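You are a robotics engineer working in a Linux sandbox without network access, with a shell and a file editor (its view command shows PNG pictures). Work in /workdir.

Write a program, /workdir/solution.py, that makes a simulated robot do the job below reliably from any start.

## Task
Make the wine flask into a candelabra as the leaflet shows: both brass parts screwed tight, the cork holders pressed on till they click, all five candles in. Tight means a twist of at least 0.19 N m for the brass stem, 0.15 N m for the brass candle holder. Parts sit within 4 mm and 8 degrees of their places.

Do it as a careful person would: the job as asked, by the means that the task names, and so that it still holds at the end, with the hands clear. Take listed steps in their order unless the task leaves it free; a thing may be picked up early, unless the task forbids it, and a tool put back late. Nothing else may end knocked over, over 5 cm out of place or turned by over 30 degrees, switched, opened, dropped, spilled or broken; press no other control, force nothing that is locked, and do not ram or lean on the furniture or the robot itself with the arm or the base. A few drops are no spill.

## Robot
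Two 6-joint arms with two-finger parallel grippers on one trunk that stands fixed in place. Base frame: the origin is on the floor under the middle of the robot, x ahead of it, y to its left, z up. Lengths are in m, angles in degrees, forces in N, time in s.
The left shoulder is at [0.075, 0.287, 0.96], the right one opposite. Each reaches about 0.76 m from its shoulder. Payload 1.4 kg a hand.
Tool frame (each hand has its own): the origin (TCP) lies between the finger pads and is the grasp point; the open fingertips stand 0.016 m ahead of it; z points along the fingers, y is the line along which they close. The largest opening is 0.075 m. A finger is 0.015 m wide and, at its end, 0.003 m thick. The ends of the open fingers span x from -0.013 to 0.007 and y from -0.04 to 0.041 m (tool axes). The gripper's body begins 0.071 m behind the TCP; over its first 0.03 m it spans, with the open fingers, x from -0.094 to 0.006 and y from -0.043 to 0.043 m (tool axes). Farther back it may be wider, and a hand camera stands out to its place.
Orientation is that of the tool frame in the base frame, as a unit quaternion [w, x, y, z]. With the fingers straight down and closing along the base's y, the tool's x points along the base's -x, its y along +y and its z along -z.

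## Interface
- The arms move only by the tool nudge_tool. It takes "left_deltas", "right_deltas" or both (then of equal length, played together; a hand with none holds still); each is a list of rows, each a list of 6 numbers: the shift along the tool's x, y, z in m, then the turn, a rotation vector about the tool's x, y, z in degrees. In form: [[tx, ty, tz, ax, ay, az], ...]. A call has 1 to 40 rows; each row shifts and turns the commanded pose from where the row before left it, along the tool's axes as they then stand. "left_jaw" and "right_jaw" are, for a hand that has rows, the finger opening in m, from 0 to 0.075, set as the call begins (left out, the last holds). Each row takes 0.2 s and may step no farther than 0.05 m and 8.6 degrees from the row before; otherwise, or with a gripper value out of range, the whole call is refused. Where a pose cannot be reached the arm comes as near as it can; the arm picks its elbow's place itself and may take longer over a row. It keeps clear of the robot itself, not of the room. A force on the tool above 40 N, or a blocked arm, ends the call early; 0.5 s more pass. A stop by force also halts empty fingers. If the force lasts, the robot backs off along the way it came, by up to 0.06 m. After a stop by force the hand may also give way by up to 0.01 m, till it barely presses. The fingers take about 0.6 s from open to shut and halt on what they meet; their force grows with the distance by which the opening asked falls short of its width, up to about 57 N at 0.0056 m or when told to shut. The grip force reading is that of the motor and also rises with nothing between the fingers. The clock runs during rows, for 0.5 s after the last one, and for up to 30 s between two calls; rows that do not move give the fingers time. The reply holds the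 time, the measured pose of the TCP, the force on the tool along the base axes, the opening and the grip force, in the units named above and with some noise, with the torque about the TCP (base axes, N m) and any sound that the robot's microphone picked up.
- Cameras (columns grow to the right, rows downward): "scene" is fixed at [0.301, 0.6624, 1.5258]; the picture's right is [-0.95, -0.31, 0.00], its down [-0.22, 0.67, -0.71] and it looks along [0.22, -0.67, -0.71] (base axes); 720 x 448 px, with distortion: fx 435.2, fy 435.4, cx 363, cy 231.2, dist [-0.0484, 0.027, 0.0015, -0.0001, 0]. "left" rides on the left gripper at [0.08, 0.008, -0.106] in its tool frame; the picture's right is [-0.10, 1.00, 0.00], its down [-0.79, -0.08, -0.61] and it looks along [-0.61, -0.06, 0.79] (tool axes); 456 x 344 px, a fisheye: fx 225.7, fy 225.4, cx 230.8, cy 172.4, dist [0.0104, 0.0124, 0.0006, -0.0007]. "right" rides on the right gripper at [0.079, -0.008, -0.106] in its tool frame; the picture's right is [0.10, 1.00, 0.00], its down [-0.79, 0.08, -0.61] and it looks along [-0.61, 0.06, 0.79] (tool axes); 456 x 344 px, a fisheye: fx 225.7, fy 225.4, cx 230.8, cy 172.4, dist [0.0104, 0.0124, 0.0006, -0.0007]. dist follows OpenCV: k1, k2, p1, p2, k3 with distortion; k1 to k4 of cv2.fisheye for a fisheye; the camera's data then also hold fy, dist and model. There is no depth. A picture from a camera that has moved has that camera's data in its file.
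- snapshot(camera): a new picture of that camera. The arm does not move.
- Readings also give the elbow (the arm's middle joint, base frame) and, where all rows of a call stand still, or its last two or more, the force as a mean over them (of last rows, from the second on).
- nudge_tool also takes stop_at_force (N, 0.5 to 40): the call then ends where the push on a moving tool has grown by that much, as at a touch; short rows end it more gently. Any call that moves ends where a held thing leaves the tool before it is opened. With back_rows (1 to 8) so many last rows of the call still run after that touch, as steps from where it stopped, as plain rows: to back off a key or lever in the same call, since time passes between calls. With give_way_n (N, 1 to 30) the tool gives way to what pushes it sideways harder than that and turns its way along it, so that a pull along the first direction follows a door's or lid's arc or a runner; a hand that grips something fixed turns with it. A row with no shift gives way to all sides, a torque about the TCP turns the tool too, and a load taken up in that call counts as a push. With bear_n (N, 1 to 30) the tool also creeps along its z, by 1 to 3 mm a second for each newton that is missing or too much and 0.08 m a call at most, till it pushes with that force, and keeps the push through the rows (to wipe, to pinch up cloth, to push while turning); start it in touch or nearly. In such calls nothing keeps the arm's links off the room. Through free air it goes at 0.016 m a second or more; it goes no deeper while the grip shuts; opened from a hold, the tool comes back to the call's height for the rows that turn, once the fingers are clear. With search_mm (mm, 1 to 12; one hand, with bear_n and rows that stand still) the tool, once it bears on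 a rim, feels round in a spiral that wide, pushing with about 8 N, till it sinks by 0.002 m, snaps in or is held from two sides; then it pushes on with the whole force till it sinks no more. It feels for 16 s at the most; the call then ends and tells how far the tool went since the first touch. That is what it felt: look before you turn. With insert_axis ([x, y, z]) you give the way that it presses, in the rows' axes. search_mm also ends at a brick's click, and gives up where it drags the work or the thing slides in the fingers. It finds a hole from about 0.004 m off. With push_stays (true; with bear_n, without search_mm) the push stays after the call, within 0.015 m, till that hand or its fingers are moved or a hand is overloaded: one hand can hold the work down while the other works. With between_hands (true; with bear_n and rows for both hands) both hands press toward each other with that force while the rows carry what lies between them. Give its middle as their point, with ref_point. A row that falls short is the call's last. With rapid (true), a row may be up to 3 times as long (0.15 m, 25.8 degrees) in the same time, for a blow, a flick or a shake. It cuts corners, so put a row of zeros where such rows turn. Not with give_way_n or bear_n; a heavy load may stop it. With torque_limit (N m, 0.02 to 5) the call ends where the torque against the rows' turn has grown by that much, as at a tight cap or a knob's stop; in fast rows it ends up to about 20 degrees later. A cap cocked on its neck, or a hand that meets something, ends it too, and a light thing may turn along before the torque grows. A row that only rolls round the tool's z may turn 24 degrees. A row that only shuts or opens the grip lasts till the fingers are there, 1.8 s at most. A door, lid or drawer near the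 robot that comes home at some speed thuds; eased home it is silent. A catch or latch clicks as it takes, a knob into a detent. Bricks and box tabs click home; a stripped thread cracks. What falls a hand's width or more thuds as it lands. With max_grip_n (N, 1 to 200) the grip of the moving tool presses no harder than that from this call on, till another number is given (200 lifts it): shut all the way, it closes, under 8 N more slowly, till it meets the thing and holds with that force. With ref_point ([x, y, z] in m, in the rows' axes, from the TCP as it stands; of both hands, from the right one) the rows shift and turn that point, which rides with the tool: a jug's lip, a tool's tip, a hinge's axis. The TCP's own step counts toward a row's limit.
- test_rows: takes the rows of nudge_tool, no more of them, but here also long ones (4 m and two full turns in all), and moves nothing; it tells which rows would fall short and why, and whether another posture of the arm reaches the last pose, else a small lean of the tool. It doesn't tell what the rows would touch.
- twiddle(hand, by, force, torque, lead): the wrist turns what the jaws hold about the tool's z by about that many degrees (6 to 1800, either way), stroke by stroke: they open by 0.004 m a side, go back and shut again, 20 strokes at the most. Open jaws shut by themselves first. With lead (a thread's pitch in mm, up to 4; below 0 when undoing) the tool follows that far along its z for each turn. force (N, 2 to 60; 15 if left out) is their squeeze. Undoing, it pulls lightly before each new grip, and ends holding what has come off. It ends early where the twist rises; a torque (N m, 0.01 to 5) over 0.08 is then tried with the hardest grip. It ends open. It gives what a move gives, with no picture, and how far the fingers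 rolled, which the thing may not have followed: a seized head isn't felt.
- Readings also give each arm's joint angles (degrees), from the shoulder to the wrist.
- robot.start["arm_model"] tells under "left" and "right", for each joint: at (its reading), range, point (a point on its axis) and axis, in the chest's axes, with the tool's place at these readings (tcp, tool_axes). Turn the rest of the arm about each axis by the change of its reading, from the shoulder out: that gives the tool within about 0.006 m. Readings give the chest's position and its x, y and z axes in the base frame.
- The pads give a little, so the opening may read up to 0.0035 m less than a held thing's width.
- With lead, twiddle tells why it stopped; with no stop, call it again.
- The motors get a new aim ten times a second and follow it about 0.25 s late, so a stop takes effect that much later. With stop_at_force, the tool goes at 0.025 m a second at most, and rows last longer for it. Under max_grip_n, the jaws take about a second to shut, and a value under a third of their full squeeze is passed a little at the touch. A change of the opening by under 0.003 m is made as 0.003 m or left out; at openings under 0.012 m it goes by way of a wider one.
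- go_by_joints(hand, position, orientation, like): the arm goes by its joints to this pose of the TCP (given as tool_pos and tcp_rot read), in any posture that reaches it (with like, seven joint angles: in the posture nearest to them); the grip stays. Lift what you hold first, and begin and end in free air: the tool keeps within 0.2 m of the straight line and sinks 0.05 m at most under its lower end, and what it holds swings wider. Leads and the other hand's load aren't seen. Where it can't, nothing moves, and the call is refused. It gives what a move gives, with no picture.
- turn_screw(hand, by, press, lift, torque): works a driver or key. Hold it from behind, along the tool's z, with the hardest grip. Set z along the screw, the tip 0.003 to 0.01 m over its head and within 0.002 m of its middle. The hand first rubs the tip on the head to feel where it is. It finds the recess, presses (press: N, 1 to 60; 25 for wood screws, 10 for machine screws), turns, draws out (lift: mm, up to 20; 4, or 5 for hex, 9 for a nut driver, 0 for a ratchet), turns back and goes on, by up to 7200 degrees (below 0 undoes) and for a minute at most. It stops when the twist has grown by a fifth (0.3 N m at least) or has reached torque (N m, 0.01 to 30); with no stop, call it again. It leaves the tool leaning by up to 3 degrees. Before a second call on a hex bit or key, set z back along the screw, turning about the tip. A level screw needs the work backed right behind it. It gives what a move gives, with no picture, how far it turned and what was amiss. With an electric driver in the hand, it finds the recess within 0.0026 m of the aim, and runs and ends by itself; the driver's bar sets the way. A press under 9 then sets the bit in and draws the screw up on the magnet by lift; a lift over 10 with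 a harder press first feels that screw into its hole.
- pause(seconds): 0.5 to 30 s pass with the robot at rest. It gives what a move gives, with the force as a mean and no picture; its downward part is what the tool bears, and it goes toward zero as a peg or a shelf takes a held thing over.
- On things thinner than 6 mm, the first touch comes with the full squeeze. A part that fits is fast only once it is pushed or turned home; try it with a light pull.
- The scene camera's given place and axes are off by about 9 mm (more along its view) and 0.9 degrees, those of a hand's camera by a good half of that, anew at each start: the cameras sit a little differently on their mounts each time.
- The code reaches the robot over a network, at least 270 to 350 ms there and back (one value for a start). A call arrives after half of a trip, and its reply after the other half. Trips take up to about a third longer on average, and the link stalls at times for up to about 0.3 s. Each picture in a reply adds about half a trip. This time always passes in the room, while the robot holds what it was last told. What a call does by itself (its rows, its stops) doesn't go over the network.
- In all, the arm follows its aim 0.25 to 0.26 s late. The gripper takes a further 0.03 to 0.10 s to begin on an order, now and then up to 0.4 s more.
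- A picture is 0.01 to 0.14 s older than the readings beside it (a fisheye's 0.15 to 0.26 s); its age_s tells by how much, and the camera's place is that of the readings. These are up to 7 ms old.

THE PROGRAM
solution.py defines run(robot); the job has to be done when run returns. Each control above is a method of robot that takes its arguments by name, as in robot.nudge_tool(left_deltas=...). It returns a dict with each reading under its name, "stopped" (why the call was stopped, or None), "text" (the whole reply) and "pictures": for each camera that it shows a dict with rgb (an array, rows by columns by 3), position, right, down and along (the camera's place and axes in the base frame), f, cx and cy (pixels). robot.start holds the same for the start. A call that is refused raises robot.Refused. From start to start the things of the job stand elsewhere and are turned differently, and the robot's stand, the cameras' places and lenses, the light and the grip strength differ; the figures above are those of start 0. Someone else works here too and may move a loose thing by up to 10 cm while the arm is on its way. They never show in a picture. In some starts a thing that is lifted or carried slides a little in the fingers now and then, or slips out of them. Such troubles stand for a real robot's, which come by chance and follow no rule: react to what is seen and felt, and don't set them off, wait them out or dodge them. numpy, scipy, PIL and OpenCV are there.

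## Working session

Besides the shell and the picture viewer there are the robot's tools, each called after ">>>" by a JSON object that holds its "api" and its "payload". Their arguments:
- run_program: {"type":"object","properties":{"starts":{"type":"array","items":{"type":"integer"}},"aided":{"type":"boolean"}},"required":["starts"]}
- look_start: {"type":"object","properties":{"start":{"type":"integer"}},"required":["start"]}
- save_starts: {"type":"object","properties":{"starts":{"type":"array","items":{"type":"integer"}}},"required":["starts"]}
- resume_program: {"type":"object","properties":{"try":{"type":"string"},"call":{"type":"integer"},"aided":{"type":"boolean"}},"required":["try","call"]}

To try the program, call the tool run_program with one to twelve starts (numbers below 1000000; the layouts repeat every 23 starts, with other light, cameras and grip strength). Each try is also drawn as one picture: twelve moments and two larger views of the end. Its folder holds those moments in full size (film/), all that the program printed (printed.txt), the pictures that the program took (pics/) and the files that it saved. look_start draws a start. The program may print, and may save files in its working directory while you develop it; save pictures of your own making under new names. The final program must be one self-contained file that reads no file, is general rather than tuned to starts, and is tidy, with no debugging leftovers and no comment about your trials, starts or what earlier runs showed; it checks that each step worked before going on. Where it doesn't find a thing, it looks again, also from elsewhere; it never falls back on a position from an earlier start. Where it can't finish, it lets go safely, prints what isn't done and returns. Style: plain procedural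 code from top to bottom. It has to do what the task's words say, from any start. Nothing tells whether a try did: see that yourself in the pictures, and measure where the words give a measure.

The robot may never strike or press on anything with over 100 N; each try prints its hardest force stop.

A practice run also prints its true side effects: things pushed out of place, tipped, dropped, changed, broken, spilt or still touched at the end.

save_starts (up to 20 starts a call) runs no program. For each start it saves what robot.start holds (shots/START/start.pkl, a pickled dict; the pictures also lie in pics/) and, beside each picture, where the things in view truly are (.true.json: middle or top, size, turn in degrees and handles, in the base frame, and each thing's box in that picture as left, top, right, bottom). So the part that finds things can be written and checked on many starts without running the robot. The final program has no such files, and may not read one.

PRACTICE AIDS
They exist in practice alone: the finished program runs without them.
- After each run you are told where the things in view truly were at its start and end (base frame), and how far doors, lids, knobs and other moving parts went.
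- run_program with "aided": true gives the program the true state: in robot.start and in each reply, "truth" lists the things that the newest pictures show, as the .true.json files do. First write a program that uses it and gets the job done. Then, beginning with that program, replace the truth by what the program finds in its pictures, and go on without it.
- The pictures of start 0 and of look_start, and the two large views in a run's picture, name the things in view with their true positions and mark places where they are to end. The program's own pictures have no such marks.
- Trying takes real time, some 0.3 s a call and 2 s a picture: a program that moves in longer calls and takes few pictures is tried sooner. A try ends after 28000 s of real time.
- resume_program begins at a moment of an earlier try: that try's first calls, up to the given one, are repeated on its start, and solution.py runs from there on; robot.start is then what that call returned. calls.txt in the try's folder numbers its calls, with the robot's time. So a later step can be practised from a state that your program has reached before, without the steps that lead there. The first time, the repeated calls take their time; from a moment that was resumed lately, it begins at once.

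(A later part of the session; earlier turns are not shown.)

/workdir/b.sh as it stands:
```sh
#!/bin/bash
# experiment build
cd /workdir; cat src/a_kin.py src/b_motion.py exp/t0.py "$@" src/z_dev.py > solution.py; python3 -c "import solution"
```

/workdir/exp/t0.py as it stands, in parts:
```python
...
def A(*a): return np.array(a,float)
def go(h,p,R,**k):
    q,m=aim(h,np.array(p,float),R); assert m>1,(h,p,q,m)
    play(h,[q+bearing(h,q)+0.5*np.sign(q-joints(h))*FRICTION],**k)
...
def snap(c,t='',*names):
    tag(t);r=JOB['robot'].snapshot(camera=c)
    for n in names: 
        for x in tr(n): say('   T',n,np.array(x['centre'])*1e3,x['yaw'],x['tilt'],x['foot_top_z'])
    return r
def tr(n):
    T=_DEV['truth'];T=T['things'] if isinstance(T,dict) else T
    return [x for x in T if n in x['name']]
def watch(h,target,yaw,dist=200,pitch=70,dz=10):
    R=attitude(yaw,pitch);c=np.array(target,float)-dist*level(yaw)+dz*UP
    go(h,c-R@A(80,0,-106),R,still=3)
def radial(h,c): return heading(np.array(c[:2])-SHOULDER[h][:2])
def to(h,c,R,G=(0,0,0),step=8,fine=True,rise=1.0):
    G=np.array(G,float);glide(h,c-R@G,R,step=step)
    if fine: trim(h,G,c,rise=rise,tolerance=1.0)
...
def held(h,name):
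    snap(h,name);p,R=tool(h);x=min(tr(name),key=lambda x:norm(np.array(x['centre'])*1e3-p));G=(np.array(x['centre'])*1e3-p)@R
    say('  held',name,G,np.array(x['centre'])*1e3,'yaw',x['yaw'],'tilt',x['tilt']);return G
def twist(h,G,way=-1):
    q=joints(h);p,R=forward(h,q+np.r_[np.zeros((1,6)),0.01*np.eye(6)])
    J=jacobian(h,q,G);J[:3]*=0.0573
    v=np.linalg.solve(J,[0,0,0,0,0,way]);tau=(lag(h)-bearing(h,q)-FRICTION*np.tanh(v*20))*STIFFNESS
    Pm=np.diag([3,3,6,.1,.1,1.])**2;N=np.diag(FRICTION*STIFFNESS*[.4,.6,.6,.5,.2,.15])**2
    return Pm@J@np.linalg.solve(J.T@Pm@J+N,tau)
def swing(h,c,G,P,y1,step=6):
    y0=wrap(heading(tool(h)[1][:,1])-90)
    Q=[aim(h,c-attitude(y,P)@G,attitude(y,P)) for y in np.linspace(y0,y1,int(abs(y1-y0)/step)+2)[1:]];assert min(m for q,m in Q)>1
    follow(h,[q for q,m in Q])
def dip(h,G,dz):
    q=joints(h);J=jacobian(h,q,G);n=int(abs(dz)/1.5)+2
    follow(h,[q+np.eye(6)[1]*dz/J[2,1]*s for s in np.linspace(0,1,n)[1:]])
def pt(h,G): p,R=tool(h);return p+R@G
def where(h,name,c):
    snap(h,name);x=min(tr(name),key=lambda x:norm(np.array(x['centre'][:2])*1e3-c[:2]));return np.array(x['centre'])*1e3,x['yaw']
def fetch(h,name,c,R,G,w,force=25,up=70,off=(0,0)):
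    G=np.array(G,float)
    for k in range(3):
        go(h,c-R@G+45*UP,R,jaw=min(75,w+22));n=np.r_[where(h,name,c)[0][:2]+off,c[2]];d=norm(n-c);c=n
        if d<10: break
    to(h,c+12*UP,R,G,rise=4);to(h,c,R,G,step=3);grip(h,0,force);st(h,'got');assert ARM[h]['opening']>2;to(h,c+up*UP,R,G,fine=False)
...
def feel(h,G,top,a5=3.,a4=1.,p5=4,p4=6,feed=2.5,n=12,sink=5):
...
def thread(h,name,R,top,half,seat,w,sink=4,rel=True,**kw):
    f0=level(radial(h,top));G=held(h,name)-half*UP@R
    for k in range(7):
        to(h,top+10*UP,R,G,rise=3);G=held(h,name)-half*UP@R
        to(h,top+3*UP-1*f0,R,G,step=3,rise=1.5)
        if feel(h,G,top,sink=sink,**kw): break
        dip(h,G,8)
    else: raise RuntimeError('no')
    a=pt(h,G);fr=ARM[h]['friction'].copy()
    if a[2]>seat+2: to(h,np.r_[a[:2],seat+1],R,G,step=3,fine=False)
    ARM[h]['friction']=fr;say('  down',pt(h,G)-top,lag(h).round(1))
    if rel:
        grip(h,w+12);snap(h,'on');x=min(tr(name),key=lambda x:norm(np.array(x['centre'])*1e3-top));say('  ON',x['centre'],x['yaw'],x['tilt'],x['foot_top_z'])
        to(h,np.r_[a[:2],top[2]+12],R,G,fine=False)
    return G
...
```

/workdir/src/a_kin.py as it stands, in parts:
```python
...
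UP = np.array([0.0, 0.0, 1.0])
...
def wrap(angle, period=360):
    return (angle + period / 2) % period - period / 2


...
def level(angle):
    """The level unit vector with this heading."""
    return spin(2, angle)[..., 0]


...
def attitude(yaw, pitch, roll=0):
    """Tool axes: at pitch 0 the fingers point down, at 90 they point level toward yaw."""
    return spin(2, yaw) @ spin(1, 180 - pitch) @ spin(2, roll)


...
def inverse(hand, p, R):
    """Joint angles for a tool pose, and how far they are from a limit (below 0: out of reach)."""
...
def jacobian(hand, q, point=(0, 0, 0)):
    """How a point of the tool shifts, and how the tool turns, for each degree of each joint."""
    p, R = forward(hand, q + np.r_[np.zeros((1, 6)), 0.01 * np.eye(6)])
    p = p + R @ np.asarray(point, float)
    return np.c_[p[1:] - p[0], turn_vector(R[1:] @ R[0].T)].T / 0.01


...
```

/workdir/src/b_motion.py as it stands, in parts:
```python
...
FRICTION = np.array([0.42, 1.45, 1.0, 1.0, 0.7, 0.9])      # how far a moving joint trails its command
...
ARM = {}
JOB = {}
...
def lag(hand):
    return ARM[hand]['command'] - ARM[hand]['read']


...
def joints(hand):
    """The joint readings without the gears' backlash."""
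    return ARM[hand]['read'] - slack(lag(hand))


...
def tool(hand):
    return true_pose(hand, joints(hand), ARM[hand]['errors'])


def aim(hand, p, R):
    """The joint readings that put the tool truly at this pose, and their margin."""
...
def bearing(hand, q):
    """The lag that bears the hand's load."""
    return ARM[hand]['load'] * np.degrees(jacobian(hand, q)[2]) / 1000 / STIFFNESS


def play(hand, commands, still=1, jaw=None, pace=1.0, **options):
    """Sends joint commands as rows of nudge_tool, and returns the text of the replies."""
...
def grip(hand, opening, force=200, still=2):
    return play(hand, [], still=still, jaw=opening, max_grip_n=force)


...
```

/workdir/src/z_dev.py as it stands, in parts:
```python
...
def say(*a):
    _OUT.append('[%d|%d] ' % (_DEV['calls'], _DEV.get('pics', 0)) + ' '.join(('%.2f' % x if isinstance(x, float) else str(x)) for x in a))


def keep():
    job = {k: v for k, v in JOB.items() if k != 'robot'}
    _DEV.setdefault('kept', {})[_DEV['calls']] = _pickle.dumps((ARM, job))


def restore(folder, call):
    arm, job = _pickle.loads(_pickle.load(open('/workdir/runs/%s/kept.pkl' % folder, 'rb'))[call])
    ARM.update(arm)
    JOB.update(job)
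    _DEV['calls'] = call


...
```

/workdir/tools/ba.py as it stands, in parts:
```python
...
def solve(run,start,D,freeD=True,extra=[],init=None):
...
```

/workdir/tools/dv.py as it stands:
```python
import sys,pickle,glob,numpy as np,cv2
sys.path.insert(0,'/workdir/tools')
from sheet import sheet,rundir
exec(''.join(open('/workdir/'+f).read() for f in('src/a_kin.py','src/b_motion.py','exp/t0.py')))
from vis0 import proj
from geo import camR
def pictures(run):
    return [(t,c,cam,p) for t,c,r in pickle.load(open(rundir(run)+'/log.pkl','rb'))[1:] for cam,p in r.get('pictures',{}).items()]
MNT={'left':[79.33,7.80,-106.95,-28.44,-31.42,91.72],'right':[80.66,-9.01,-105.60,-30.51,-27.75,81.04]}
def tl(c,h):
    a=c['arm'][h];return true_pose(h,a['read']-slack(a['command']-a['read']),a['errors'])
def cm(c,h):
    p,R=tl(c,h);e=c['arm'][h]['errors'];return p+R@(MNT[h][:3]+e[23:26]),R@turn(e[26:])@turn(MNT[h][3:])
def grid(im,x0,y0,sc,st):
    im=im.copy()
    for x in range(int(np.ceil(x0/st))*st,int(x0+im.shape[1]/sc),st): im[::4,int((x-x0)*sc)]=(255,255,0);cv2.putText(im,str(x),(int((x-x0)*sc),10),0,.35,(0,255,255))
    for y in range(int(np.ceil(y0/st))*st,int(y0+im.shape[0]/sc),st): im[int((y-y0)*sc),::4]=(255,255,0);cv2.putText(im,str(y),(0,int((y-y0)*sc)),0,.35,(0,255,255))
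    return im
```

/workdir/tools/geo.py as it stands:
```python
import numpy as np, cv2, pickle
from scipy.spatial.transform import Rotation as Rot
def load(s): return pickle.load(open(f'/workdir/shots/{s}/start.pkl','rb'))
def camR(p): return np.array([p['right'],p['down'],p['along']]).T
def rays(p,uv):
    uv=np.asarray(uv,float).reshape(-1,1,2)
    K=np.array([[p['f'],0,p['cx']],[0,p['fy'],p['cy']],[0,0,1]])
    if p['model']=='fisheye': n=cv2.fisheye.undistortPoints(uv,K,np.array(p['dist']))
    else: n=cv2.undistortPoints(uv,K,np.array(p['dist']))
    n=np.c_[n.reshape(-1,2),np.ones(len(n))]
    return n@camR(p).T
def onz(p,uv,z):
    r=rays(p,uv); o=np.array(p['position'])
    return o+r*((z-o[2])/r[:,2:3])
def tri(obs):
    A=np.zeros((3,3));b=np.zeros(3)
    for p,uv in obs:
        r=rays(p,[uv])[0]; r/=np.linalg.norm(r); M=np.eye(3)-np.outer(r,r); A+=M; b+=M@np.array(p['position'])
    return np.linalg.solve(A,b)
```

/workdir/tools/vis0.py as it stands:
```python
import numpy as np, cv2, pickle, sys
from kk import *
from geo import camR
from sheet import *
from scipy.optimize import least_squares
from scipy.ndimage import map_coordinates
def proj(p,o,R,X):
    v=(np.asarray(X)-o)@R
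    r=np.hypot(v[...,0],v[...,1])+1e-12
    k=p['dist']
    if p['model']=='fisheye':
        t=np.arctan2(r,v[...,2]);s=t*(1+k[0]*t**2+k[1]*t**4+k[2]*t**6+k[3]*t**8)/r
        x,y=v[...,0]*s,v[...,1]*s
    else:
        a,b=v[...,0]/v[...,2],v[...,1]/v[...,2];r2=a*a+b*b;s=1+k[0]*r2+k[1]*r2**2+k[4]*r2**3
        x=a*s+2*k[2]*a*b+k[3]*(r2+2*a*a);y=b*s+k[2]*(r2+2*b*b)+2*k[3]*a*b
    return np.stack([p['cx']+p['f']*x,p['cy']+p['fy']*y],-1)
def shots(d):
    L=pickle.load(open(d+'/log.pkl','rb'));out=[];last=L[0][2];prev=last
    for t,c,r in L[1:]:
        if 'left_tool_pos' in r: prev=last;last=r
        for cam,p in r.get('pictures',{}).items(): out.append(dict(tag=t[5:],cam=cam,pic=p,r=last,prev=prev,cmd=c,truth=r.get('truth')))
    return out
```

```bash
cd /workdir && cat runs/023_start0/say.txt;  ./py tools/sheet.py 23 "[0,1,2,-4,-3,-2,-1]" 1 4
```

```text
[551|0] twist [ 0.01  0.4   0.46 -0.07  0.07 -0.15] [-0.54  2.16 -1.29  1.25 -1.32 -1.46]
[552|1]   held holder [ 4.17  0.97 17.83] [ 409.    0. 1015.] yaw -148.00 tilt 0
[553|2]    T pale [408.   0. 969.] 0.00 0 [0.956, 0.982]
[562|3] twist [-0.09  1.44  1.92 -0.11  0.1  -0.14] [-0.88  1.67 -1.32  1.78 -1.09 -1.31]
[563|4]   held holder [ 8.57  1.01 12.76] [ 409.    0. 1015.] yaw 122.00 tilt 0
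[564|5]    T pale [408.   0. 969.] 0.00 0 [0.956, 0.982]
[575|6] twist [-0.37  1.85  2.14 -0.11  0.11 -0.16] [-0.91  1.92 -1.62  2.39 -1.06 -1.37]
[576|7]   held holder [ 8.95  1.13 12.8 ] [ 409.    0. 1014.] yaw 33.00 tilt 0
[577|8]    T pale [408.   0. 969.] 0.00 0 [0.956, 0.982]
[587|9] twist [-0.47  1.86  2.78 -0.11  0.11 -0.16] [-0.89  1.87 -1.91  2.34 -1.22 -1.34]
[588|10]   held holder [ 7.77  0.99 12.43] [ 409.    0. 1014.] yaw -58.00 tilt 0
[589|11]    T pale [408.   0. 969.] 0.00 0 [0.956, 0.982]
[596|12] twist [-0.03  1.25  2.33 -0.13  0.12 -0.13] [-0.89  1.51 -1.28  1.41 -1.4  -1.25]
[597|13]   held holder [ 6.78  1.08 12.27] [ 409.    0. 1014.] yaw -148.00 tilt 0
[598|14]    T pale [408.   0. 969.] 0.00 0 [0.956, 0.982]
[606|15] twist [-0.57  2.24  3.1  -0.12  0.11 -0.23] [-0.94  1.9  -2.06  2.67 -1.23 -1.65]
[607|16]   held holder [ 7.62  1.15 12.2 ] [ 409.    0. 1014.] yaw 122.00 tilt 0
[608|17]    T pale [408.   0. 969.] 0.00 0 [0.956, 0.982]
[616|18] twist [-0.2   1.75  2.19 -0.14  0.12 -0.16] [-0.97  1.44 -1.11  2.06 -1.18 -1.36]
[617|19]   held holder [ 8.83  1.16 13.51] [ 409.    0. 1013.] yaw 33.00 tilt 0
[618|20]    T pale [408.   0. 969.] 0.00 0 [0.956, 0.982]
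[628|21] twist [-0.17  1.98  2.75 -0.15  0.13 -0.24] [-1.01  1.68 -1.53  2.07 -1.33 -1.72]
[629|22]   held holder [ 8.3   1.1  13.02] [ 409.    0. 1013.] yaw -57.00 tilt 0
[630|23]    T pale [408.   0. 969.] 0.00 0 [0.956, 0.982]
[641|24] twist [ 0.12  1.76  2.39 -0.18  0.15 -0.19] [-1.1   1.05 -0.64  1.61 -1.35 -1.51]
[642|25]   held holder [ 8.75  0.98 12.13] [ 409.    0. 1013.] yaw -147.00 tilt 0
[643|26]    T pale [408.   0. 969.] 0.00 0 [0.956, 0.982]
[655|27] twist [-0.08  1.72  2.16 -0.17  0.14 -0.2 ] [-1.03  1.22 -0.71  1.89 -1.43 -1.49]
[656|28]   held holder [7.47 1.2  9.65] [ 409.    1. 1013.] yaw 122.00 tilt 0
[657|29]    T pale [408.   2. 969.] 0.00 0 [0.956, 0.982]
[667|30] twist [-0.24  1.69  2.31 -0.16  0.14 -0.2 ] [-0.97  1.37 -0.97  2.01 -1.53 -1.5 ]
[668|31]   held holder [ 8.47  0.86 12.32] [ 409.    1. 1012.] yaw 32.00 tilt 0
[669|32]    T pale [408.   1. 969.] 0.00 0 [0.956, 0.982]
[679|33] twist [-0.1   1.54  1.33 -0.14  0.12 -0.14] [-0.95  1.3  -0.54  2.02 -1.12 -1.29]
[680|34]   held holder [ 8.93  1.03 11.56] [ 409.    1. 1012.] yaw -58.00 tilt 0
[681|35]    T pale [408.   1. 969.] 0.00 0 [0.956, 0.982]
[694|37]    T holder [ 407.   -8. 1014.] -70.00 2 [0.999, 1.028]
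[694|37]    T holder [ 728. -118.  754.] 88.00 0 [0.74, 0.768]
[694|37]    T holder [ 503. -257.  754.] 72.00 0 [0.74, 0.768]
[694|37] real 456.83 cpu 1.47
37
```

View /workdir/v/a.png

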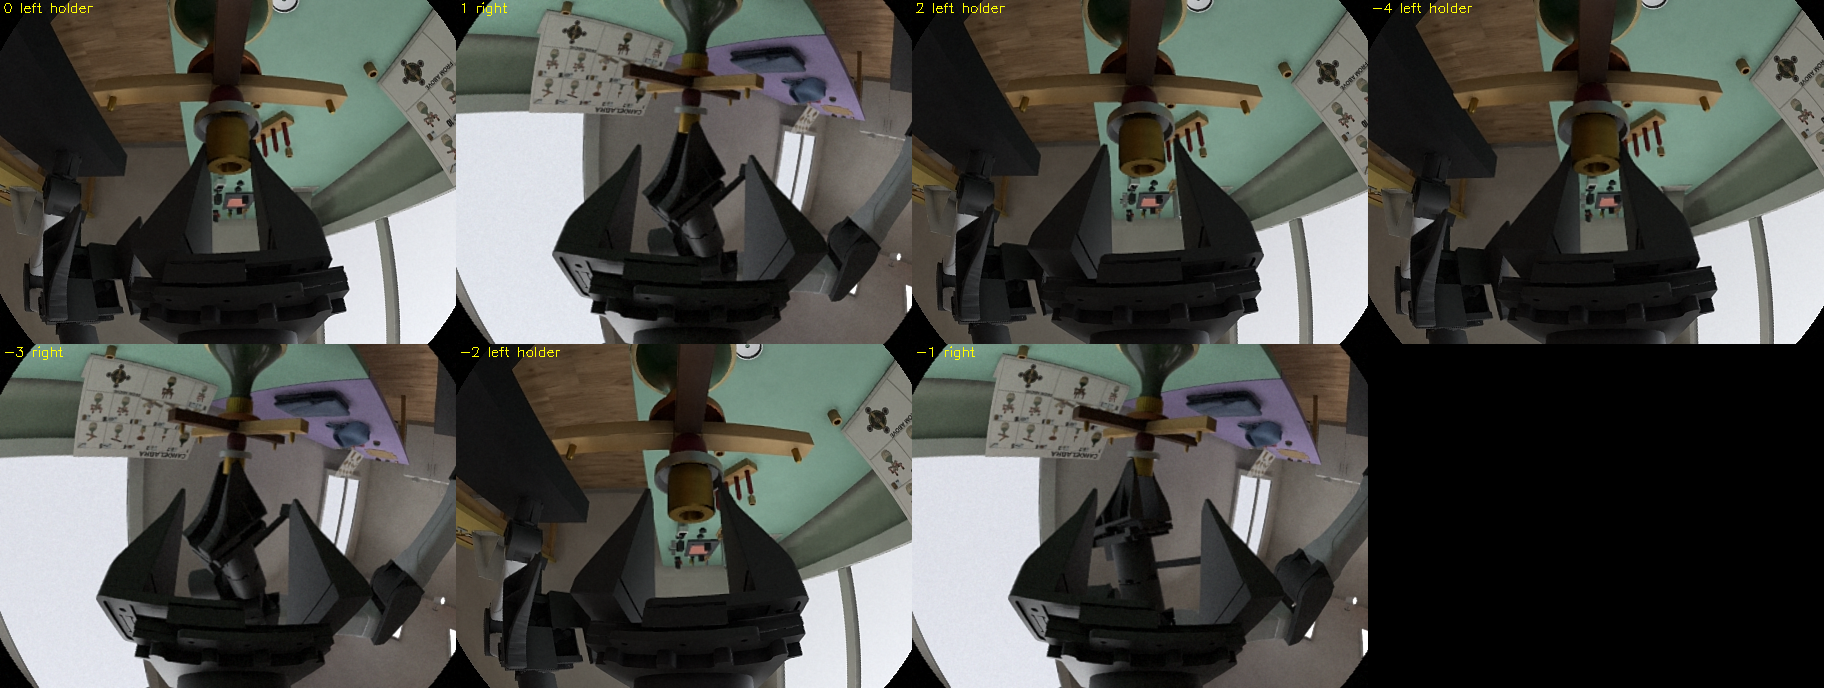

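```bash
cd /workdir && python3 -c "
import pickle;print(pickle.load(open('runs/023_start0/kept.pkl','rb')).keys())"; sed -i 's/to(h,top+3\*UP-1\*f0,R,G,step=3,rise=1.5)/to(h,top+4*UP,R,G,step=3,rise=2)/' exp/t0.py
cat > exp/t6.py <<'EOF'
def run(robot):
    JOB['robot']=robot;restore('023_start0',683)
    h='left';top=A(409,.5,1006);P=35
    G=A(5,1,10);c=np.r_[top[:2],1020]
    for k in range(12):
        grip(h,60);swing(h,c,G,30,4,step=10);to(h,c,attitude(4,30),G);grip(h,0)
        for y in (-26,-56,-86):
            swing(h,c,G,30,y);t=twist(h,G)[5];say('twist',t,lag(h))
            if t<-.35: break
        held(h,'holder');snap('right','','pale')
        grip(h,60);z=where(h,'holder',top)[0][2];c[2]=z+8;keep()
        if t<-.35: break
    to(h,c+40*UP,tool(h)[1],G,fine=False);snap('right','','brass');keep()
    c,ya=where('right','pale',top);ya=wrap(ya,90);JOB['pegs']=[np.r_[c[:2],982.4]+86*level(ya+a) for a in (0,90,180,270)];JOB['c']=c
    for c,top in ((A(434,115,749.5),JOB['pegs'][3]),(A(565,98,749.5),JOB['pegs'][0])):
        go(h,[400,200,1060],attitude(-30,P));G=A(0,0,11);go(h,[c[0],200,860],attitude(-30,P))
        fetch(h,'dish',c,attitude(radial(h,c)-15,P),G,44,200,up=40);go(h,[c[0],200,860],attitude(-30,P))
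        go(h,[400,200,1060],attitude(-30,P));R=attitude(radial(h,top)+(40 if top[1]<-50 else -10),P);go(h,top+80*UP,R);keep()
        thread(h,'dish',R,top,4.5,970,60);snap('right');go(h,top+80*UP,R);keep()
    go(h,[330,230,1060],attitude(-20,35));watch(h,[409,0,1000],-41,dist=300,pitch=65,dz=15);keep()
    h='right';go(h,[380,-260,1000],attitude(10,P));G=A(0,0,6);c=A(503,-257,758)
    fetch(h,'cork',c,attitude(15,P),G,24,200,up=120);go(h,[400,-200,1060],attitude(20,P));top=JOB['pegs'][3];R=attitude(radial(h,top),P);go(h,top+60*UP,R);keep()
    JOB['G']=thread(h,'cork',R,top,14,980,24,sink=2,rel=False);held(h,'cork');snap('left');keep()
EOF
./b.sh exp/t6.py
```

```text
dict_keys([555, 566, 579, 591, 600, 610, 620, 632, 645, 659, 671, 683, 694])
```

>>> {"api": "resume_program", "payload": {"try": "023_start0", "call": 683, "aided": true}}

```text
start 0: the program ran to its end; ended at 1503 s after 100 calls; force stops 0; side effects: wc dish1 is still touched; picture: runs/024_start0/film.png
truly, at the start (base frame, m): copper drip pan middle [0.374, -0.107, 0.745], turned -138.0 degrees; wooden bead middle [0.416, 0.035, 0.752], turned 34.0 degrees; dark arm middle [0.676, 0.232, 0.753], turned 75.0 degrees; pale arm middle [0.478, 0.315, 0.753], turned -13.0 degrees; tin drip dish middle [0.434, 0.115, 0.744], turned -112.0 degrees; red candle middle [0.588, -0.328, 0.787], turned -126.0 degrees; tin drip dish middle [0.565, 0.098, 0.744], turned -101.0 degrees; red candle middle [0.567, -0.357, 0.787], turned -126.0 degrees; tin drip dish middle [0.507, -0.015, 0.744], turned 17.0 degrees; red candle middle [0.545, -0.386, 0.787], turned -126.0 degrees; tin drip dish middle [0.522, 0.201, 0.744], turned 104.0 degrees; red candle middle [0.524,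 -0.415, 0.787], turned -126.0 degrees; tin drip dish middle [0.46, -0.09, 0.744], turned 11.0 degrees; white candle middle [0.503, -0.444, 0.787], turned -126.0 degrees; brass stem middle [0.401, -0.23, 0.758], turned -12.0 degrees; brass candle holder middle [0.571, 0.027, 0.754], turned -132.0 degrees
truly, at the end (base frame, m): copper drip pan middle [0.407, 0.003, 0.951], turned -174.0 degrees; wooden bead middle [0.407, 0.003, 0.982], turned -47.0 degrees; dark arm middle [0.407, 0.003, 0.969], turned -94.0 degrees; pale arm middle [0.407, 0.003, 0.969], turned -4.0 degrees; tin drip dish middle [0.409, 0.195, 1.048], turned -104.0 degrees; red candle middle [0.588, -0.328, 0.787], turned -126.0 degrees; tin drip dish middle [0.565, 0.098, 0.744], turned -101.0 degrees; tin drip dish middle [0.507, -0.015, 0.744], turned 17.0 degrees; tin drip dish middle [0.407, 0.003, 0.999], turned -25.0 degrees; tin drip dish middle [0.433, -0.076, 0.744], turned 26.0 degrees; white candle middle [0.503, -0.444, 0.787], turned -126.0 degrees; brass stem middle [0.407, 0.003, 0.965], turned 23.0 degrees; brass candle holder middle [0.407, 0.003, 1.011], turned -122.0 degrees; cork candle holder middle [0.728, -0.118, 0.754], turned 88.0 degrees; cork candle holder middle [0.503, -0.257, 0.754], turned 72.0 degrees; cork candle holder middle [0.661, -0.503, 0.754], turned 165.0 degrees
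EXC ^^^^^^^
  File "solution.py", line 304, in go
    q,m=aim(h,np.array(p,float),R); assert m>1,(h,p,q,m)
                                           ^^^
AssertionError: ('left', array([ 401.  ,  -82.79, 1062.4 ]), array([ 52.52,  51.27,  15.41,  87.89, 114.83,  37.77]), np.float64(-30.62839765296722))
```

```bash
cd /workdir && cat runs/024_start0/say.txt;  ./py tools/sheet.py 24 "range(-16,0)" 0.9 4
```

```text
[694|0] twist -0.13 [-0.66 -0.91  1.59 -1.25 -1.93 -1.09]
[695|0] twist -0.08 [-0.74  1.19 -1.18  1.9  -1.22 -0.95]
[696|0] twist -0.07 [-0.85  0.89 -0.1   1.38 -0.8  -1.09]
[697|1]   held holder [14.65  0.89 18.58] [ 409.    1. 1012.] yaw -151.00 tilt 0
[698|2]    T pale [408.   1. 969.] 0.00 0 [0.956, 0.982]
[707|3] twist -0.13 [-0.62 -1.9   1.35 -1.78 -1.5  -1.23]
[708|3] twist -0.05 [-0.8   0.94 -0.04  1.04 -1.38 -0.77]
[709|3] twist -0.06 [-0.95  0.93 -0.44  1.4  -1.31 -0.86]
[710|4]   held holder [10.9   1.   14.73] [ 409.    1. 1012.] yaw 117.00 tilt 0
[711|5]    T pale [408.   1. 969.] 0.00 0 [0.956, 0.982]
[724|6] twist -0.17 [-0.61 -2.12  2.09 -2.34 -1.68 -1.39]
[725|6] twist -0.08 [-0.73  0.99  0.43  0.65 -1.29 -1.07]
[726|6] twist -0.07 [-0.93  0.86  0.27  0.61 -1.15 -1.09]
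[727|7]   held holder [13.03  1.21 17.62] [ 409.    1. 1011.] yaw 26.00 tilt 0
[728|8]    T pale [408.   1. 969.] 0.00 0 [0.956, 0.982]
[737|9] twist -0.17 [-0.49 -2.25  2.07 -2.47 -1.33 -1.53]
[738|9] twist -0.10 [-0.63  1.43 -0.68  1.38 -1.29 -1.18]
[739|9] twist -0.11 [-0.84  1.21 -0.45  1.35 -1.22 -1.21]
[740|10]   held holder [10.92  0.43 14.88] [ 408.    1. 1011.] yaw -64.00 tilt 0
[741|11]    T pale [408.   1. 969.] 0.00 0 [0.956, 0.982]
[754|12] twist -0.21 [-0.73 -1.08  1.41 -2.19 -1.67 -1.6 ]
[755|12] twist -0.44 [-0.86  0.89 -0.79  0.47 -2.38 -2.72]
[756|13]   held holder [ 8.01  1.5  17.38] [ 408.    3. 1011.] yaw -122.00 tilt 0
[757|14]    T pale [407.   3. 969.] -4.00 0 [0.956, 0.982]
[761|16]    T brass [407.   3. 965.] 23.00 0 [0.924, 1.006]
[761|16]    T brass [ 407.    3. 1011.] -122.00 0 [0.997, 1.025]
[780|18] got l [428.7 120.5 758.8] pitch 34.5 yaw -40.4 ytilt 0.4 lag [-0.1  0.8 -0.3 -1.9 -0.3  0.2] op 41.60 56.50
[783|18] Traceback (most recent call last):
  File "solution.py", line 504, in run
    _run(proxy)
    ~~~~^^^^^^^
  File "solution.py", line 442, in run
    go(h,[400,200,1060],attitude(-30,P));R=attitude(radial(h,top)+(40 if top[1]<-50 else -10),P);go(h,top+80*UP,R);keep()
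                                                                                                 ~~^^^^^^^^^^^^^^^
  File "solution.py", line 304, in go
    q,m=aim(h,np.array(p,float),R); assert m>1,(h,p,q,m)
                                           ^^^
AssertionError: ('left', array([ 401.  ,  -82.79, 1062.4 ]), array([ 52.52,  51.27,  15.41,  87.89, 114.83,  37.77]), np.float64(-30.62839765296722))

[783|18] real 193.57 cpu 0.93
18
```

View /workdir/v/a.png

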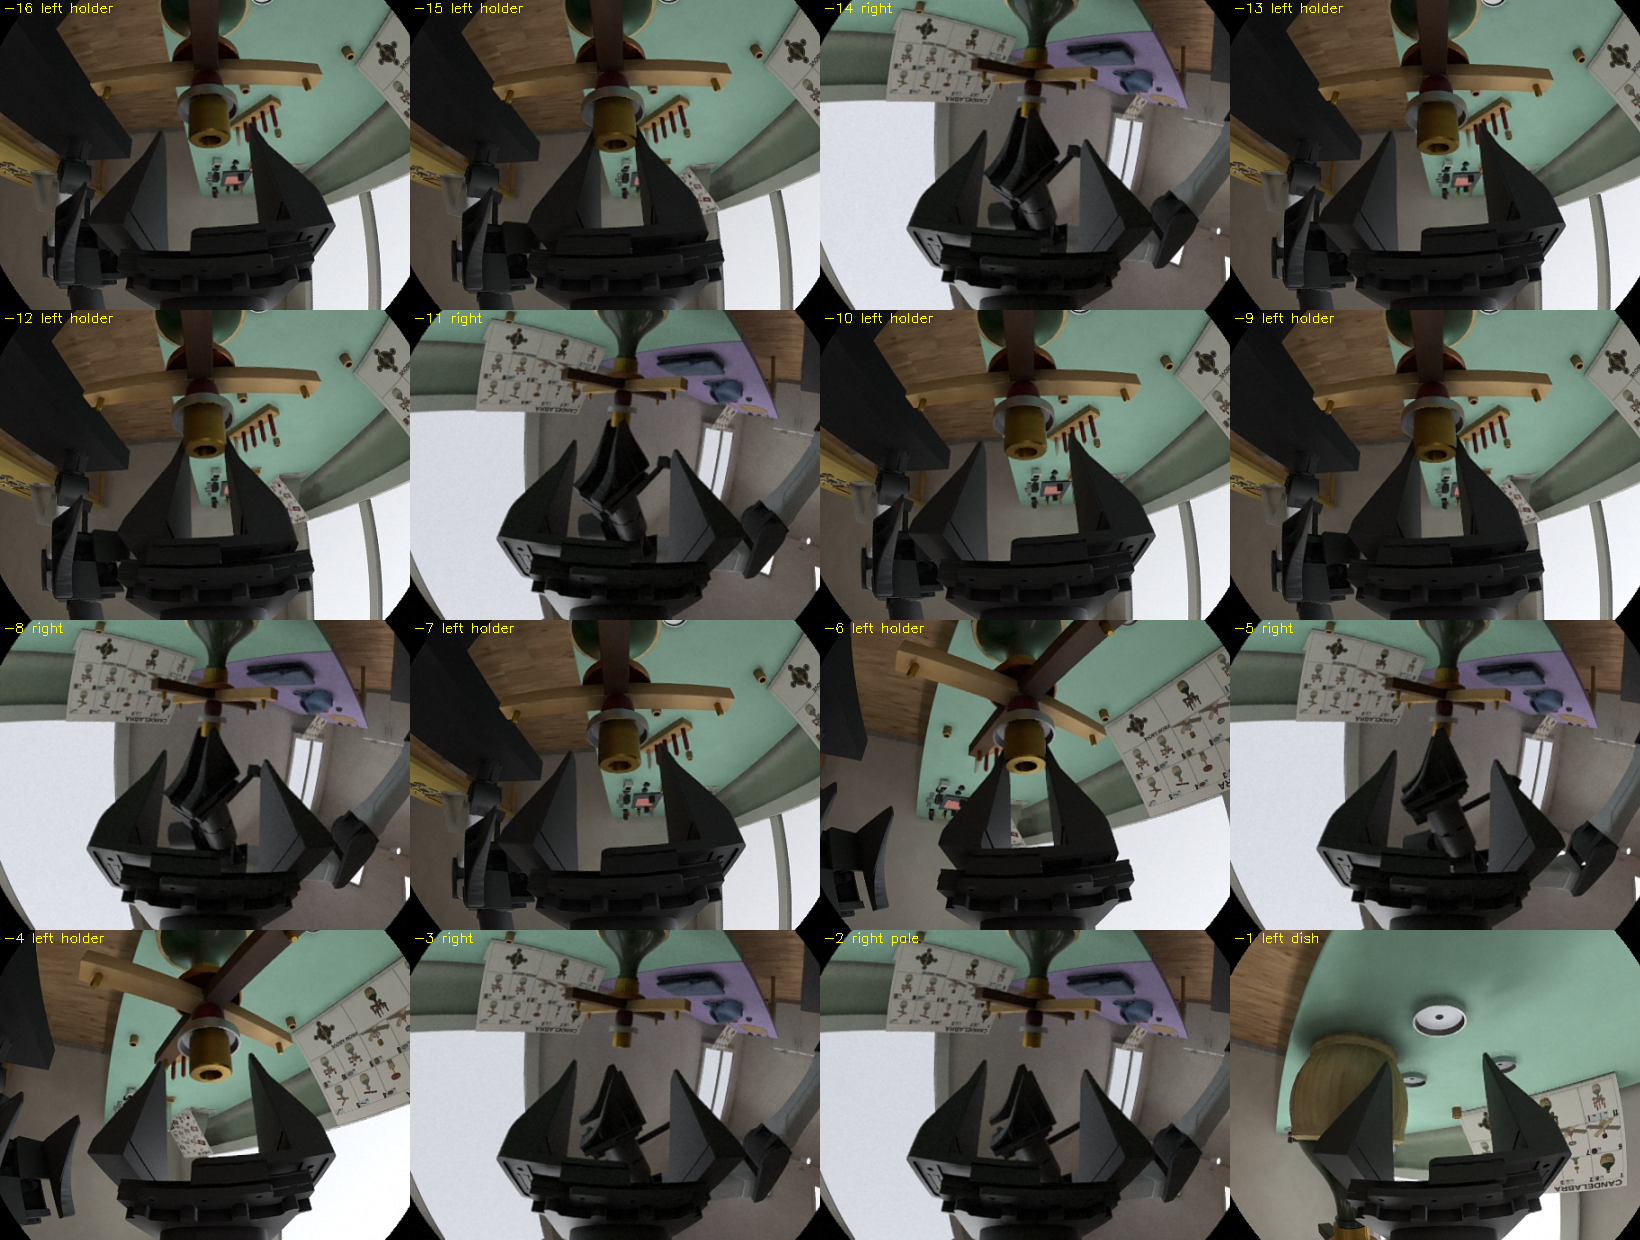

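```bash
cd /workdir && cat > exp/t6.py <<'EOF'
def run(robot):
    JOB['robot']=robot;restore('024_start0',761)
    h='left';top=A(409,.5,1006);P=35
    c,ya=where('right','pale',top);ya=wrap(ya,90);JOB['pegs']=[np.r_[c[:2],982.4]+86*level(ya+a) for a in (0,90,180,270)];JOB['c']=c
    for c,top in ((A(434,115,749.5),JOB['pegs'][2]),(A(565,98,749.5),JOB['pegs'][0])):
        go(h,[400,200,1050],attitude(-30,P));G=A(0,0,11);go(h,[c[0],200,860],attitude(-30,P))
        fetch(h,'dish',c,attitude(radial(h,c)-15,P),G,44,200,up=40);go(h,[c[0],200,860],attitude(-30,P))
        go(h,[400,200,1050],attitude(-30,P));R=attitude(radial(h,top),P);go(h,top+65*UP,R);keep()
        thread(h,'dish',R,top,4.5,970,60);snap('right');go(h,top+65*UP,R);keep()
    go(h,[330,230,1060],attitude(-20,35));watch(h,[409,0,1000],-41,dist=300,pitch=65,dz=15);keep()
    h='right';go(h,[380,-260,1000],attitude(10,P));G=A(0,0,6);c=A(503,-257,760)
    fetch(h,'cork',c,attitude(15,P),G,24,200,up=120);go(h,[400,-200,1050],attitude(20,P));top=JOB['pegs'][0];R=attitude(radial(h,top),P);go(h,top+60*UP,R);keep()
    JOB['G']=thread(h,'cork',R,top,14,980,24,sink=2,rel=False);held(h,'cork');snap('left');keep()
EOF
./b.sh exp/t6.py
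```

```text
(no output)
```

>>> {"api": "resume_program", "payload": {"try": "024_start0", "call": 761, "aided": true}}

```text
start 0: the program ran to its end; ended at 1568 s after 57 calls; force stops 0; side effects: wc dish2 is still touched; picture: runs/025_start0/film.png
truly, at the start (base frame, m): copper drip pan middle [0.374, -0.107, 0.745], turned -138.0 degrees; wooden bead middle [0.416, 0.035, 0.752], turned 34.0 degrees; dark arm middle [0.676, 0.232, 0.753], turned 75.0 degrees; pale arm middle [0.478, 0.315, 0.753], turned -13.0 degrees; tin drip dish middle [0.434, 0.115, 0.744], turned -112.0 degrees; red candle middle [0.588, -0.328, 0.787], turned -126.0 degrees; tin drip dish middle [0.565, 0.098, 0.744], turned -101.0 degrees; red candle middle [0.567, -0.357, 0.787], turned -126.0 degrees; tin drip dish middle [0.507, -0.015, 0.744], turned 17.0 degrees; red candle middle [0.545, -0.386, 0.787], turned -126.0 degrees; tin drip dish middle [0.522, 0.201, 0.744], turned 104.0 degrees; red candle middle [0.524, -0.415, 0.787], turned -126.0 degrees; tin drip dish middle [0.46, -0.09, 0.744], turned 11.0 degrees; white candle middle [0.503, -0.444, 0.787], turned -126.0 degrees; brass stem middle [0.401, -0.23, 0.758], turned -12.0 degrees; brass candle holder middle [0.571, 0.027, 0.754], turned -132.0 degrees
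truly, at the end (base frame, m): copper drip pan middle [0.407, 0.003, 0.951], turned -174.0 degrees; wooden bead middle [0.407, 0.003, 0.982], turned -47.0 degrees; dark arm middle [0.407, 0.003, 0.969], turned -94.0 degrees; pale arm middle [0.407, 0.003, 0.969], turned -4.0 degrees; tin drip dish middle [0.321, 0.008, 0.975], turned -123.0 degrees; red candle middle [0.588, -0.328, 0.787], turned -126.0 degrees; tin drip dish middle [0.409, 0.195, 1.04], turned -95.0 degrees; red candle middle [0.567, -0.357, 0.787], turned -126.0 degrees; tin drip dish middle [0.507, -0.015, 0.744], turned 17.0 degrees; red candle middle [0.545, -0.386, 0.787], turned -126.0 degrees; tin drip dish middle [0.407, 0.003, 0.999], turned -25.0 degrees; red candle middle [0.524, -0.415, 0.787], turned -126.0 degrees; tin drip dish middle [0.433, -0.076, 0.744], turned 26.0 degrees; white candle middle [0.503, -0.444, 0.787], turned -126.0 degrees; brass stem middle [0.407, 0.003, 0.965], turned 23.0 degrees; brass candle holder middle [0.407, 0.003, 1.011], turned -122.0 degrees
EXC ^^^^^^^^^^^^
  File "solution.py", line 304, in go
    q,m=aim(h,np.array(p,float),R); assert m>1,(h,p,q,m)
                                           ^^^
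AssertionError: ('left', array([ 492.79,   -3.  , 1047.4 ]), array([34.99, 52.75, 15.41, 78.39, 91.2 , -0.73]), np.float64(-16.374700411969144))
```

```bash
cd /workdir && cat runs/025_start0/say.txt;  ./py tools/sheet.py 25 "range(-12,0)" 0.9 4
```

```text
[777|2] got l [429.5 119.1 759.3] pitch 35.0 yaw -40.4 ytilt 0.6 lag [-0.2  0.7 -0.2 -0.6  0.4  0.2] op 41.60 56.70
[782|3]   held dish [ 4.64  2.63 18.45] [ 317.    5. 1027.] yaw -124.00 tilt 1
[788|4]   held dish [ 4.5   2.77 18.64] [322.   9. 999.] yaw -122.00 tilt 0
[796|4]    IN (-2.5 -0.5 -0.3|1.5) (-2.3 -0.3 -0.4|1.9) (-1.4 -0.8 -0.6|2.1) (1.0 -0.6 -8.7|1.1)
[797|4]   down [  1.39  -0.   -10.26] [-0.5 -1.   1.5 -1.7 -1.  -1.1]
[799|5]   ON [0.321, 0.008, 0.975] -123.00 0 [0.97, 0.979]
[815|7] got l [559.6 101.9 758.7] pitch 35.1 yaw -36.5 ytilt 0.3 lag [-0.1  0.8 -0.6 -1.3  0.6 -0.4] op 42.60 56.80
[818|7] Traceback (most recent call last):
  File "solution.py", line 494, in run
    _run(proxy)
    ~~~~^^^^^^^
  File "solution.py", line 432, in run
    go(h,[400,200,1050],attitude(-30,P));R=attitude(radial(h,top),P);go(h,top+65*UP,R);keep()
                                                                     ~~^^^^^^^^^^^^^^^
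  File "solution.py", line 304, in go
    q,m=aim(h,np.array(p,float),R); assert m>1,(h,p,q,m)
                                           ^^^
AssertionError: ('left', array([ 492.79,   -3.  , 1047.4 ]), array([34.99, 52.75, 15.41, 78.39, 91.2 , -0.73]), np.float64(-16.374700411969144))

[818|7] real 71.10 cpu 0.56Traceback (most recent call last):
  File "/workdir/tools/sheet.py", line 20, in <module>
    t,c,p=P[k];im=np.array(p['rgb'])
          ~^^^
IndexError: list index out of range
```

View /workdir/v/a.png

```text
The path /workdir/v/a.png does not exist. Please provide a valid path.
```

```bash
cd /workdir && cat > /tmp/r.py <<'EOF'
from dv import *
print('r   ',*['%5d'%p for p in range(10,91,5)])
for r in range(300,640,25):
    row=[]
    for P in range(10,91,5):
        zs=[z for z in range(900,1300,2) if inverse('left',np.array([60+r,300,z]),attitude(0,P))[1]>3]
        row.append('%5d'%(max(zs) if zs else 0))
    print(r,'',*row)
EOF
./py /tmp/r.py; sed -i 's/P=35$/P=42/; s/top+65\*UP/top+45*UP/g; s/top+60\*UP/top+50*UP/' exp/t6.py; ./b.sh exp/t6.py
```

```text
r       10    15    20    25    30    35    40    45    50    55    60    65    70    75    80    85    90
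300   1056  1080  1102  1126  1150  1176  1200  1226  1250  1276  1298  1298  1298  1298  1298  1298  1298
325   1050  1076  1100  1124  1150  1174  1200  1224  1250  1274  1296  1298  1298  1298  1298  1298  1298
350   1044  1068  1094  1120  1146  1172  1196  1222  1246  1270  1290  1298  1298  1298  1298  1298  1298
375   1032  1060  1086  1114  1140  1166  1192  1216  1240  1260  1282  1298  1298  1298  1298  1298  1298
400   1018  1048  1076  1104  1130  1158  1184  1208  1228  1250  1272  1294  1298  1298  1298  1298  1298
425   1000  1032  1062  1090  1118  1146  1170  1192  1216  1238  1262  1284  1298  1298  1298  1298  1298
450    976  1010  1044  1074  1102  1128  1152  1176  1200  1224  1248  1272  1296  1298  1298  1298  1298
475    942   982  1016  1048  1076  1104  1132  1158  1184  1210  1234  1258  1284  1298  1298  1298  1298
500      0   934   978  1014  1048  1078  1108  1136  1164  1192  1218  1244  1268  1294  1298  1298  1298
525      0     0   930   974  1014  1050  1082  1112  1142  1170  1198  1226  1252  1278  1298  1298  1298
550      0     0     0   924   972  1014  1050  1086  1118  1148  1178  1206  1234  1260  1286  1298  1298
575      0     0     0     0   920   970  1014  1052  1088  1122  1152  1182  1212  1240  1266  1292  1298
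600      0     0     0     0     0   914   968  1014  1054  1090  1124  1156  1188  1216  1244  1270  1296
625      0     0     0     0     0     0   906   964  1012  1054  1092  1126  1158  1190  1218  1246  1272
```

>>> {"api": "resume_program", "payload": {"try": "024_start0", "call": 761, "aided": true}}

```text
start 0: the program ran to its end; ended at 1608 s after 82 calls; force stops 0; side effects: none; picture: runs/026_start0/film.png
truly, at the start (base frame, m): copper drip pan middle [0.374, -0.107, 0.745], turned -138.0 degrees; wooden bead middle [0.416, 0.035, 0.752], turned 34.0 degrees; dark arm middle [0.676, 0.232, 0.753], turned 75.0 degrees; pale arm middle [0.478, 0.315, 0.753], turned -13.0 degrees; tin drip dish middle [0.434, 0.115, 0.744], turned -112.0 degrees; red candle middle [0.588, -0.328, 0.787], turned -126.0 degrees; tin drip dish middle [0.565, 0.098, 0.744], turned -101.0 degrees; red candle middle [0.567, -0.357, 0.787], turned -126.0 degrees; tin drip dish middle [0.507, -0.015, 0.744], turned 17.0 degrees; red candle middle [0.545, -0.386, 0.787], turned -126.0 degrees; tin drip dish middle [0.522, 0.201, 0.744], turned 104.0 degrees; red candle middle [0.524, -0.415, 0.787], turned -126.0 degrees; tin drip dish middle [0.46, -0.09, 0.744], turned 11.0 degrees; white candle middle [0.503, -0.444, 0.787], turned -126.0 degrees; brass stem middle [0.401, -0.23, 0.758], turned -12.0 degrees; brass candle holder middle [0.571, 0.027, 0.754], turned -132.0 degrees
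truly, at the end (base frame, m): copper drip pan middle [0.407, 0.003, 0.951], turned -174.0 degrees; wooden bead middle [0.407, 0.003, 0.982], turned -47.0 degrees; dark arm middle [0.407, 0.003, 0.969], turned -94.0 degrees; pale arm middle [0.407, 0.003, 0.969], turned -4.0 degrees; tin drip dish middle [0.322, 0.009, 0.975], turned -123.0 degrees; red candle middle [0.588, -0.328, 0.787], turned -126.0 degrees; tin drip dish middle [0.491, -0.003, 0.975], turned -99.0 degrees; red candle middle [0.567, -0.357, 0.787], turned -126.0 degrees; tin drip dish middle [0.507, -0.015, 0.744], turned 17.0 degrees; red candle middle [0.545, -0.386, 0.787], turned -126.0 degrees; tin drip dish middle [0.407, 0.003, 0.999], turned -25.0 degrees; red candle middle [0.524, -0.415, 0.787], turned -126.0 degrees; tin drip dish middle [0.433, -0.076, 0.744], turned 26.0 degrees; white candle middle [0.503, -0.444, 0.787], turned -126.0 degrees; brass stem middle [0.407, 0.003, 0.965], turned 23.0 degrees; brass candle holder middle [0.407, 0.003, 1.011], turned -122.0 degrees
EXC le "solution.py", line 346, in where
    snap(h,name);x=min(tr(name),key=lambda x:norm(np.array(x['centre'][:2])*1e3-c[:2]));return np.array(x['centre'])*1e3,x['yaw']
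                   ~~~^^^^^^^^^^^^^^^^^^^^^^^^^^^^^^^^^^^^^^^^^^^^^^^^^^^^^^^^^^^^^^^^^
ValueError: min() iterable argument is empty
```

```bash
cd /workdir && cat runs/026_start0/say.txt;  ./py tools/sheet.py 26 all 0.7 5
```

```text
[776|2] got l [427.2 118.4 757.5] pitch 42.2 yaw -40.4 ytilt 0.0 lag [-0.2  0.7  0.1  1.1  0.4  0.2] op 41.60 57.10
[781|3]   held dish [ 4.86  3.58 17.25] [ 318.    5. 1006.] yaw -124.00 tilt 2
[786|4]   held dish [ 4.59  3.35 16.61] [ 321.    9. 1000.] yaw -122.00 tilt 0
[794|4]    IN (-0.2 0.7 -4.1|1.0)
[795|4]   down [ 1.45  1.07 -9.9 ] [-0.7 -1.2  1.6 -1.5 -1.  -1. ]
[797|5]   ON [0.322, 0.009, 0.975] -123.00 0 [0.97, 0.979]
[816|7] got l [558.8 101.6 758.6] pitch 42.3 yaw -36.9 ytilt 0.2 lag [-0.3  1.8 -0.5 -0.5  0.1 -0.3] op 42.60 56.60
[821|8]   held dish [ 7.06  1.25 16.73] [ 494.   -9. 1012.] yaw -101.00 tilt 1
[824|9]   held dish [ 7.19  1.43 18.12] [493.  -4. 997.] yaw -99.00 tilt 1
[832|9]    IN (-1.0 -1.7 0.8|1.5) (-1.6 -1.5 -1.7|1.6) (-1.8 -0.5 -5.1|1.5)
[833|9]   down [-0.85  1.1  -8.85] [ 0.5 -2.   2.2 -2.2  0.  -0.8]
[835|10]   ON [0.491, -0.003, 0.975] -99.00 0 [0.97, 0.979]
[843|12] Traceback (most recent call last):
  File "solution.py", line 494, in run
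    _run(proxy)
    ~~~~^^^^^^^
  File "solution.py", line 436, in run
    fetch(h,'cork',c,attitude(15,P),G,24,200,up=120);go(h,[400,-200,1050],attitude(20,P));top=JOB['pegs'][0];R=attitude(radial(h,top),P);go(h,top+50*UP,R);keep()
    ~~~~~^^^^^^^^^^^^^^^^^^^^^^^^^^^^^^^^^^^^^^^^^^^
  File "solution.py", line 350, in fetch
    go(h,c-R@G+45*UP,R,jaw=min(75,w+22));n=np.r_[where(h,name,c)[0][:2]+off,c[2]];d=norm(n-c);c=n
                                                 ~~~~~^^^^^^^^^^
  File "solution.py", line 346, in where
    snap(h,name);x=min(tr(name),key=lambda x:norm(np.array(x['centre'][:2])*1e3-c[:2]));return np.array(x['centre'])*1e3,x['yaw']
                   ~~~^^^^^^^^^^^^^^^^^^^^^^^^^^^^^^^^^^^^^^^^^^^^^^^^^^^^^^^^^^^^^^^^^
ValueError: min() iterable argument is empty

[843|12] real 105.35 cpu 0.60
12
```

View /workdir/v/a.png

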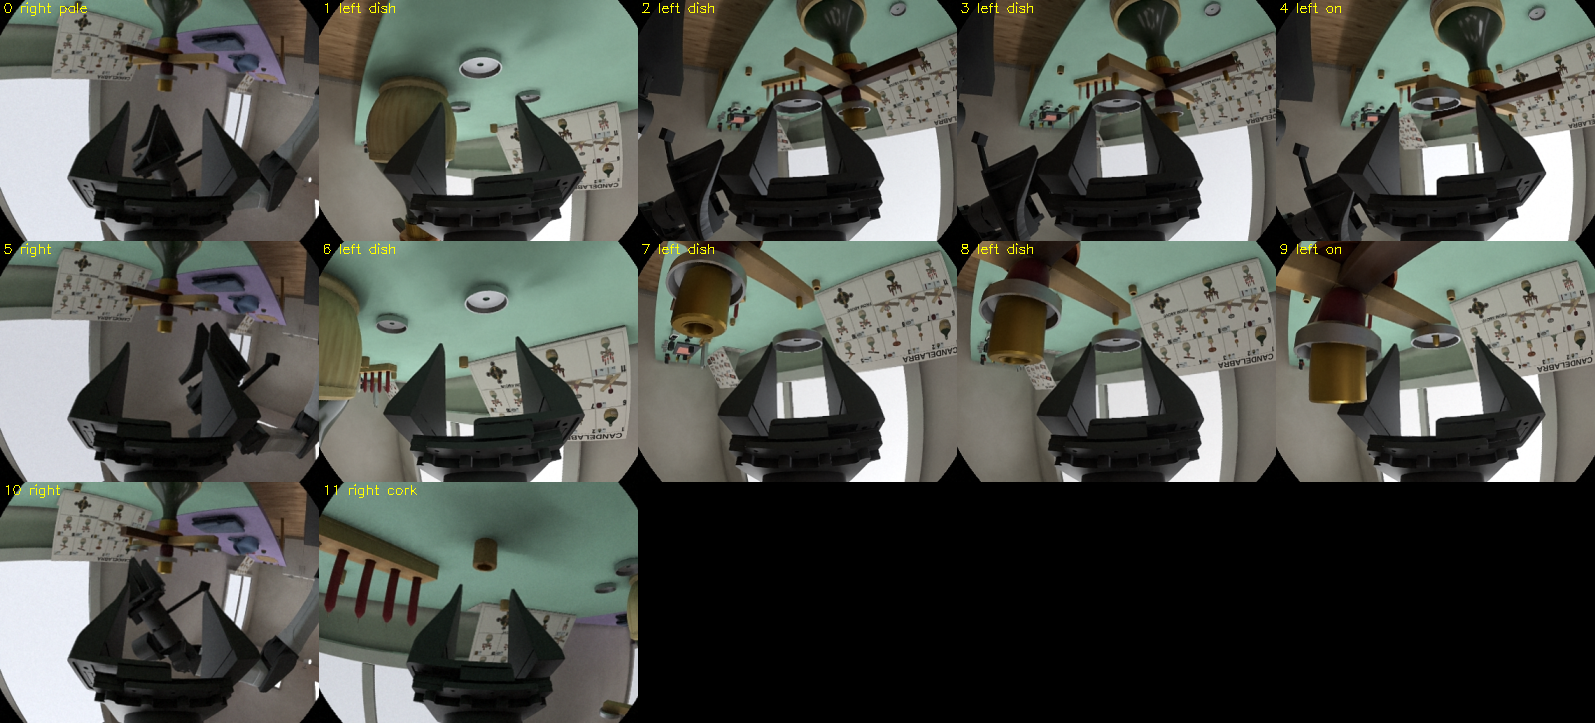

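```bash
cd /workdir && python3 -c "
import pickle;print(pickle.load(open('runs/026_start0/kept.pkl','rb')).keys())"; cat > exp/t6.py <<'EOF'
def run(robot):
    JOB['robot']=robot;restore('026_start0',840);P=42
    h='right';go(h,[380,-260,1000],attitude(10,P));G=A(0,0,6);c=A(503,-257,760);R=attitude(15,P)
    go(h,c-R@G+45*UP,R,jaw=50);to(h,c+12*UP,R,G,rise=4);to(h,c,R,G,step=3);grip(h,0);p,R=tool(h);G=(A(503,-257,740)-p)@R;G[1]=0;say(G);snap(h)
    to(h,c+120*UP,R,G,fine=False)
    go(h,[400,-200,1050],attitude(20,P));top=A(491.5,-3,982.4);R=attitude(radial(h,top),P);go(h,top+50*UP,R);keep()
    for r,l in ((0,0),(1.5,0),(-1.5,0),(0,2),(0,-2),(1.5,2),(1.5,-2)):
        to(h,top+10*UP,R,G,rise=3)
        to(h,top+4*UP+r*level(radial(h,top))+l*R[:,1],R,G,step=3,rise=2);snap(h);snap('left')
        if feel(h,G,top,sink=2): break
        dip(h,G,8)
    JOB['G']=G;keep();snap(h);snap('left')
    q0=joints(h)
    for F in range(2,30,2):
        ARM[h]['load']=-F;q=aim(h,pt(h,G)-2*UP-R@G,R)[0];v=np.linalg.solve(jacobian(h,q,G),[0,0,-1,0,0,0])
        play(h,[q+bearing(h,q)+FRICTION*np.tanh(v*30)],still=2)
        snap('left');x=tr('pale')[0];d=pt(h,G)-top;say(F,d,lag(h),x['centre'],x['tilt'])
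        if x['tilt']>1 or d[2]<-13: break
    ARM[h]['load']=0;play(h,[joints(h)],still=2);snap(h);grip(h,60);snap(h);snap('left','','pale');keep()
EOF
./b.sh exp/t6.py
```

```text
dict_keys([780, 800, 820, 838, 840])
```

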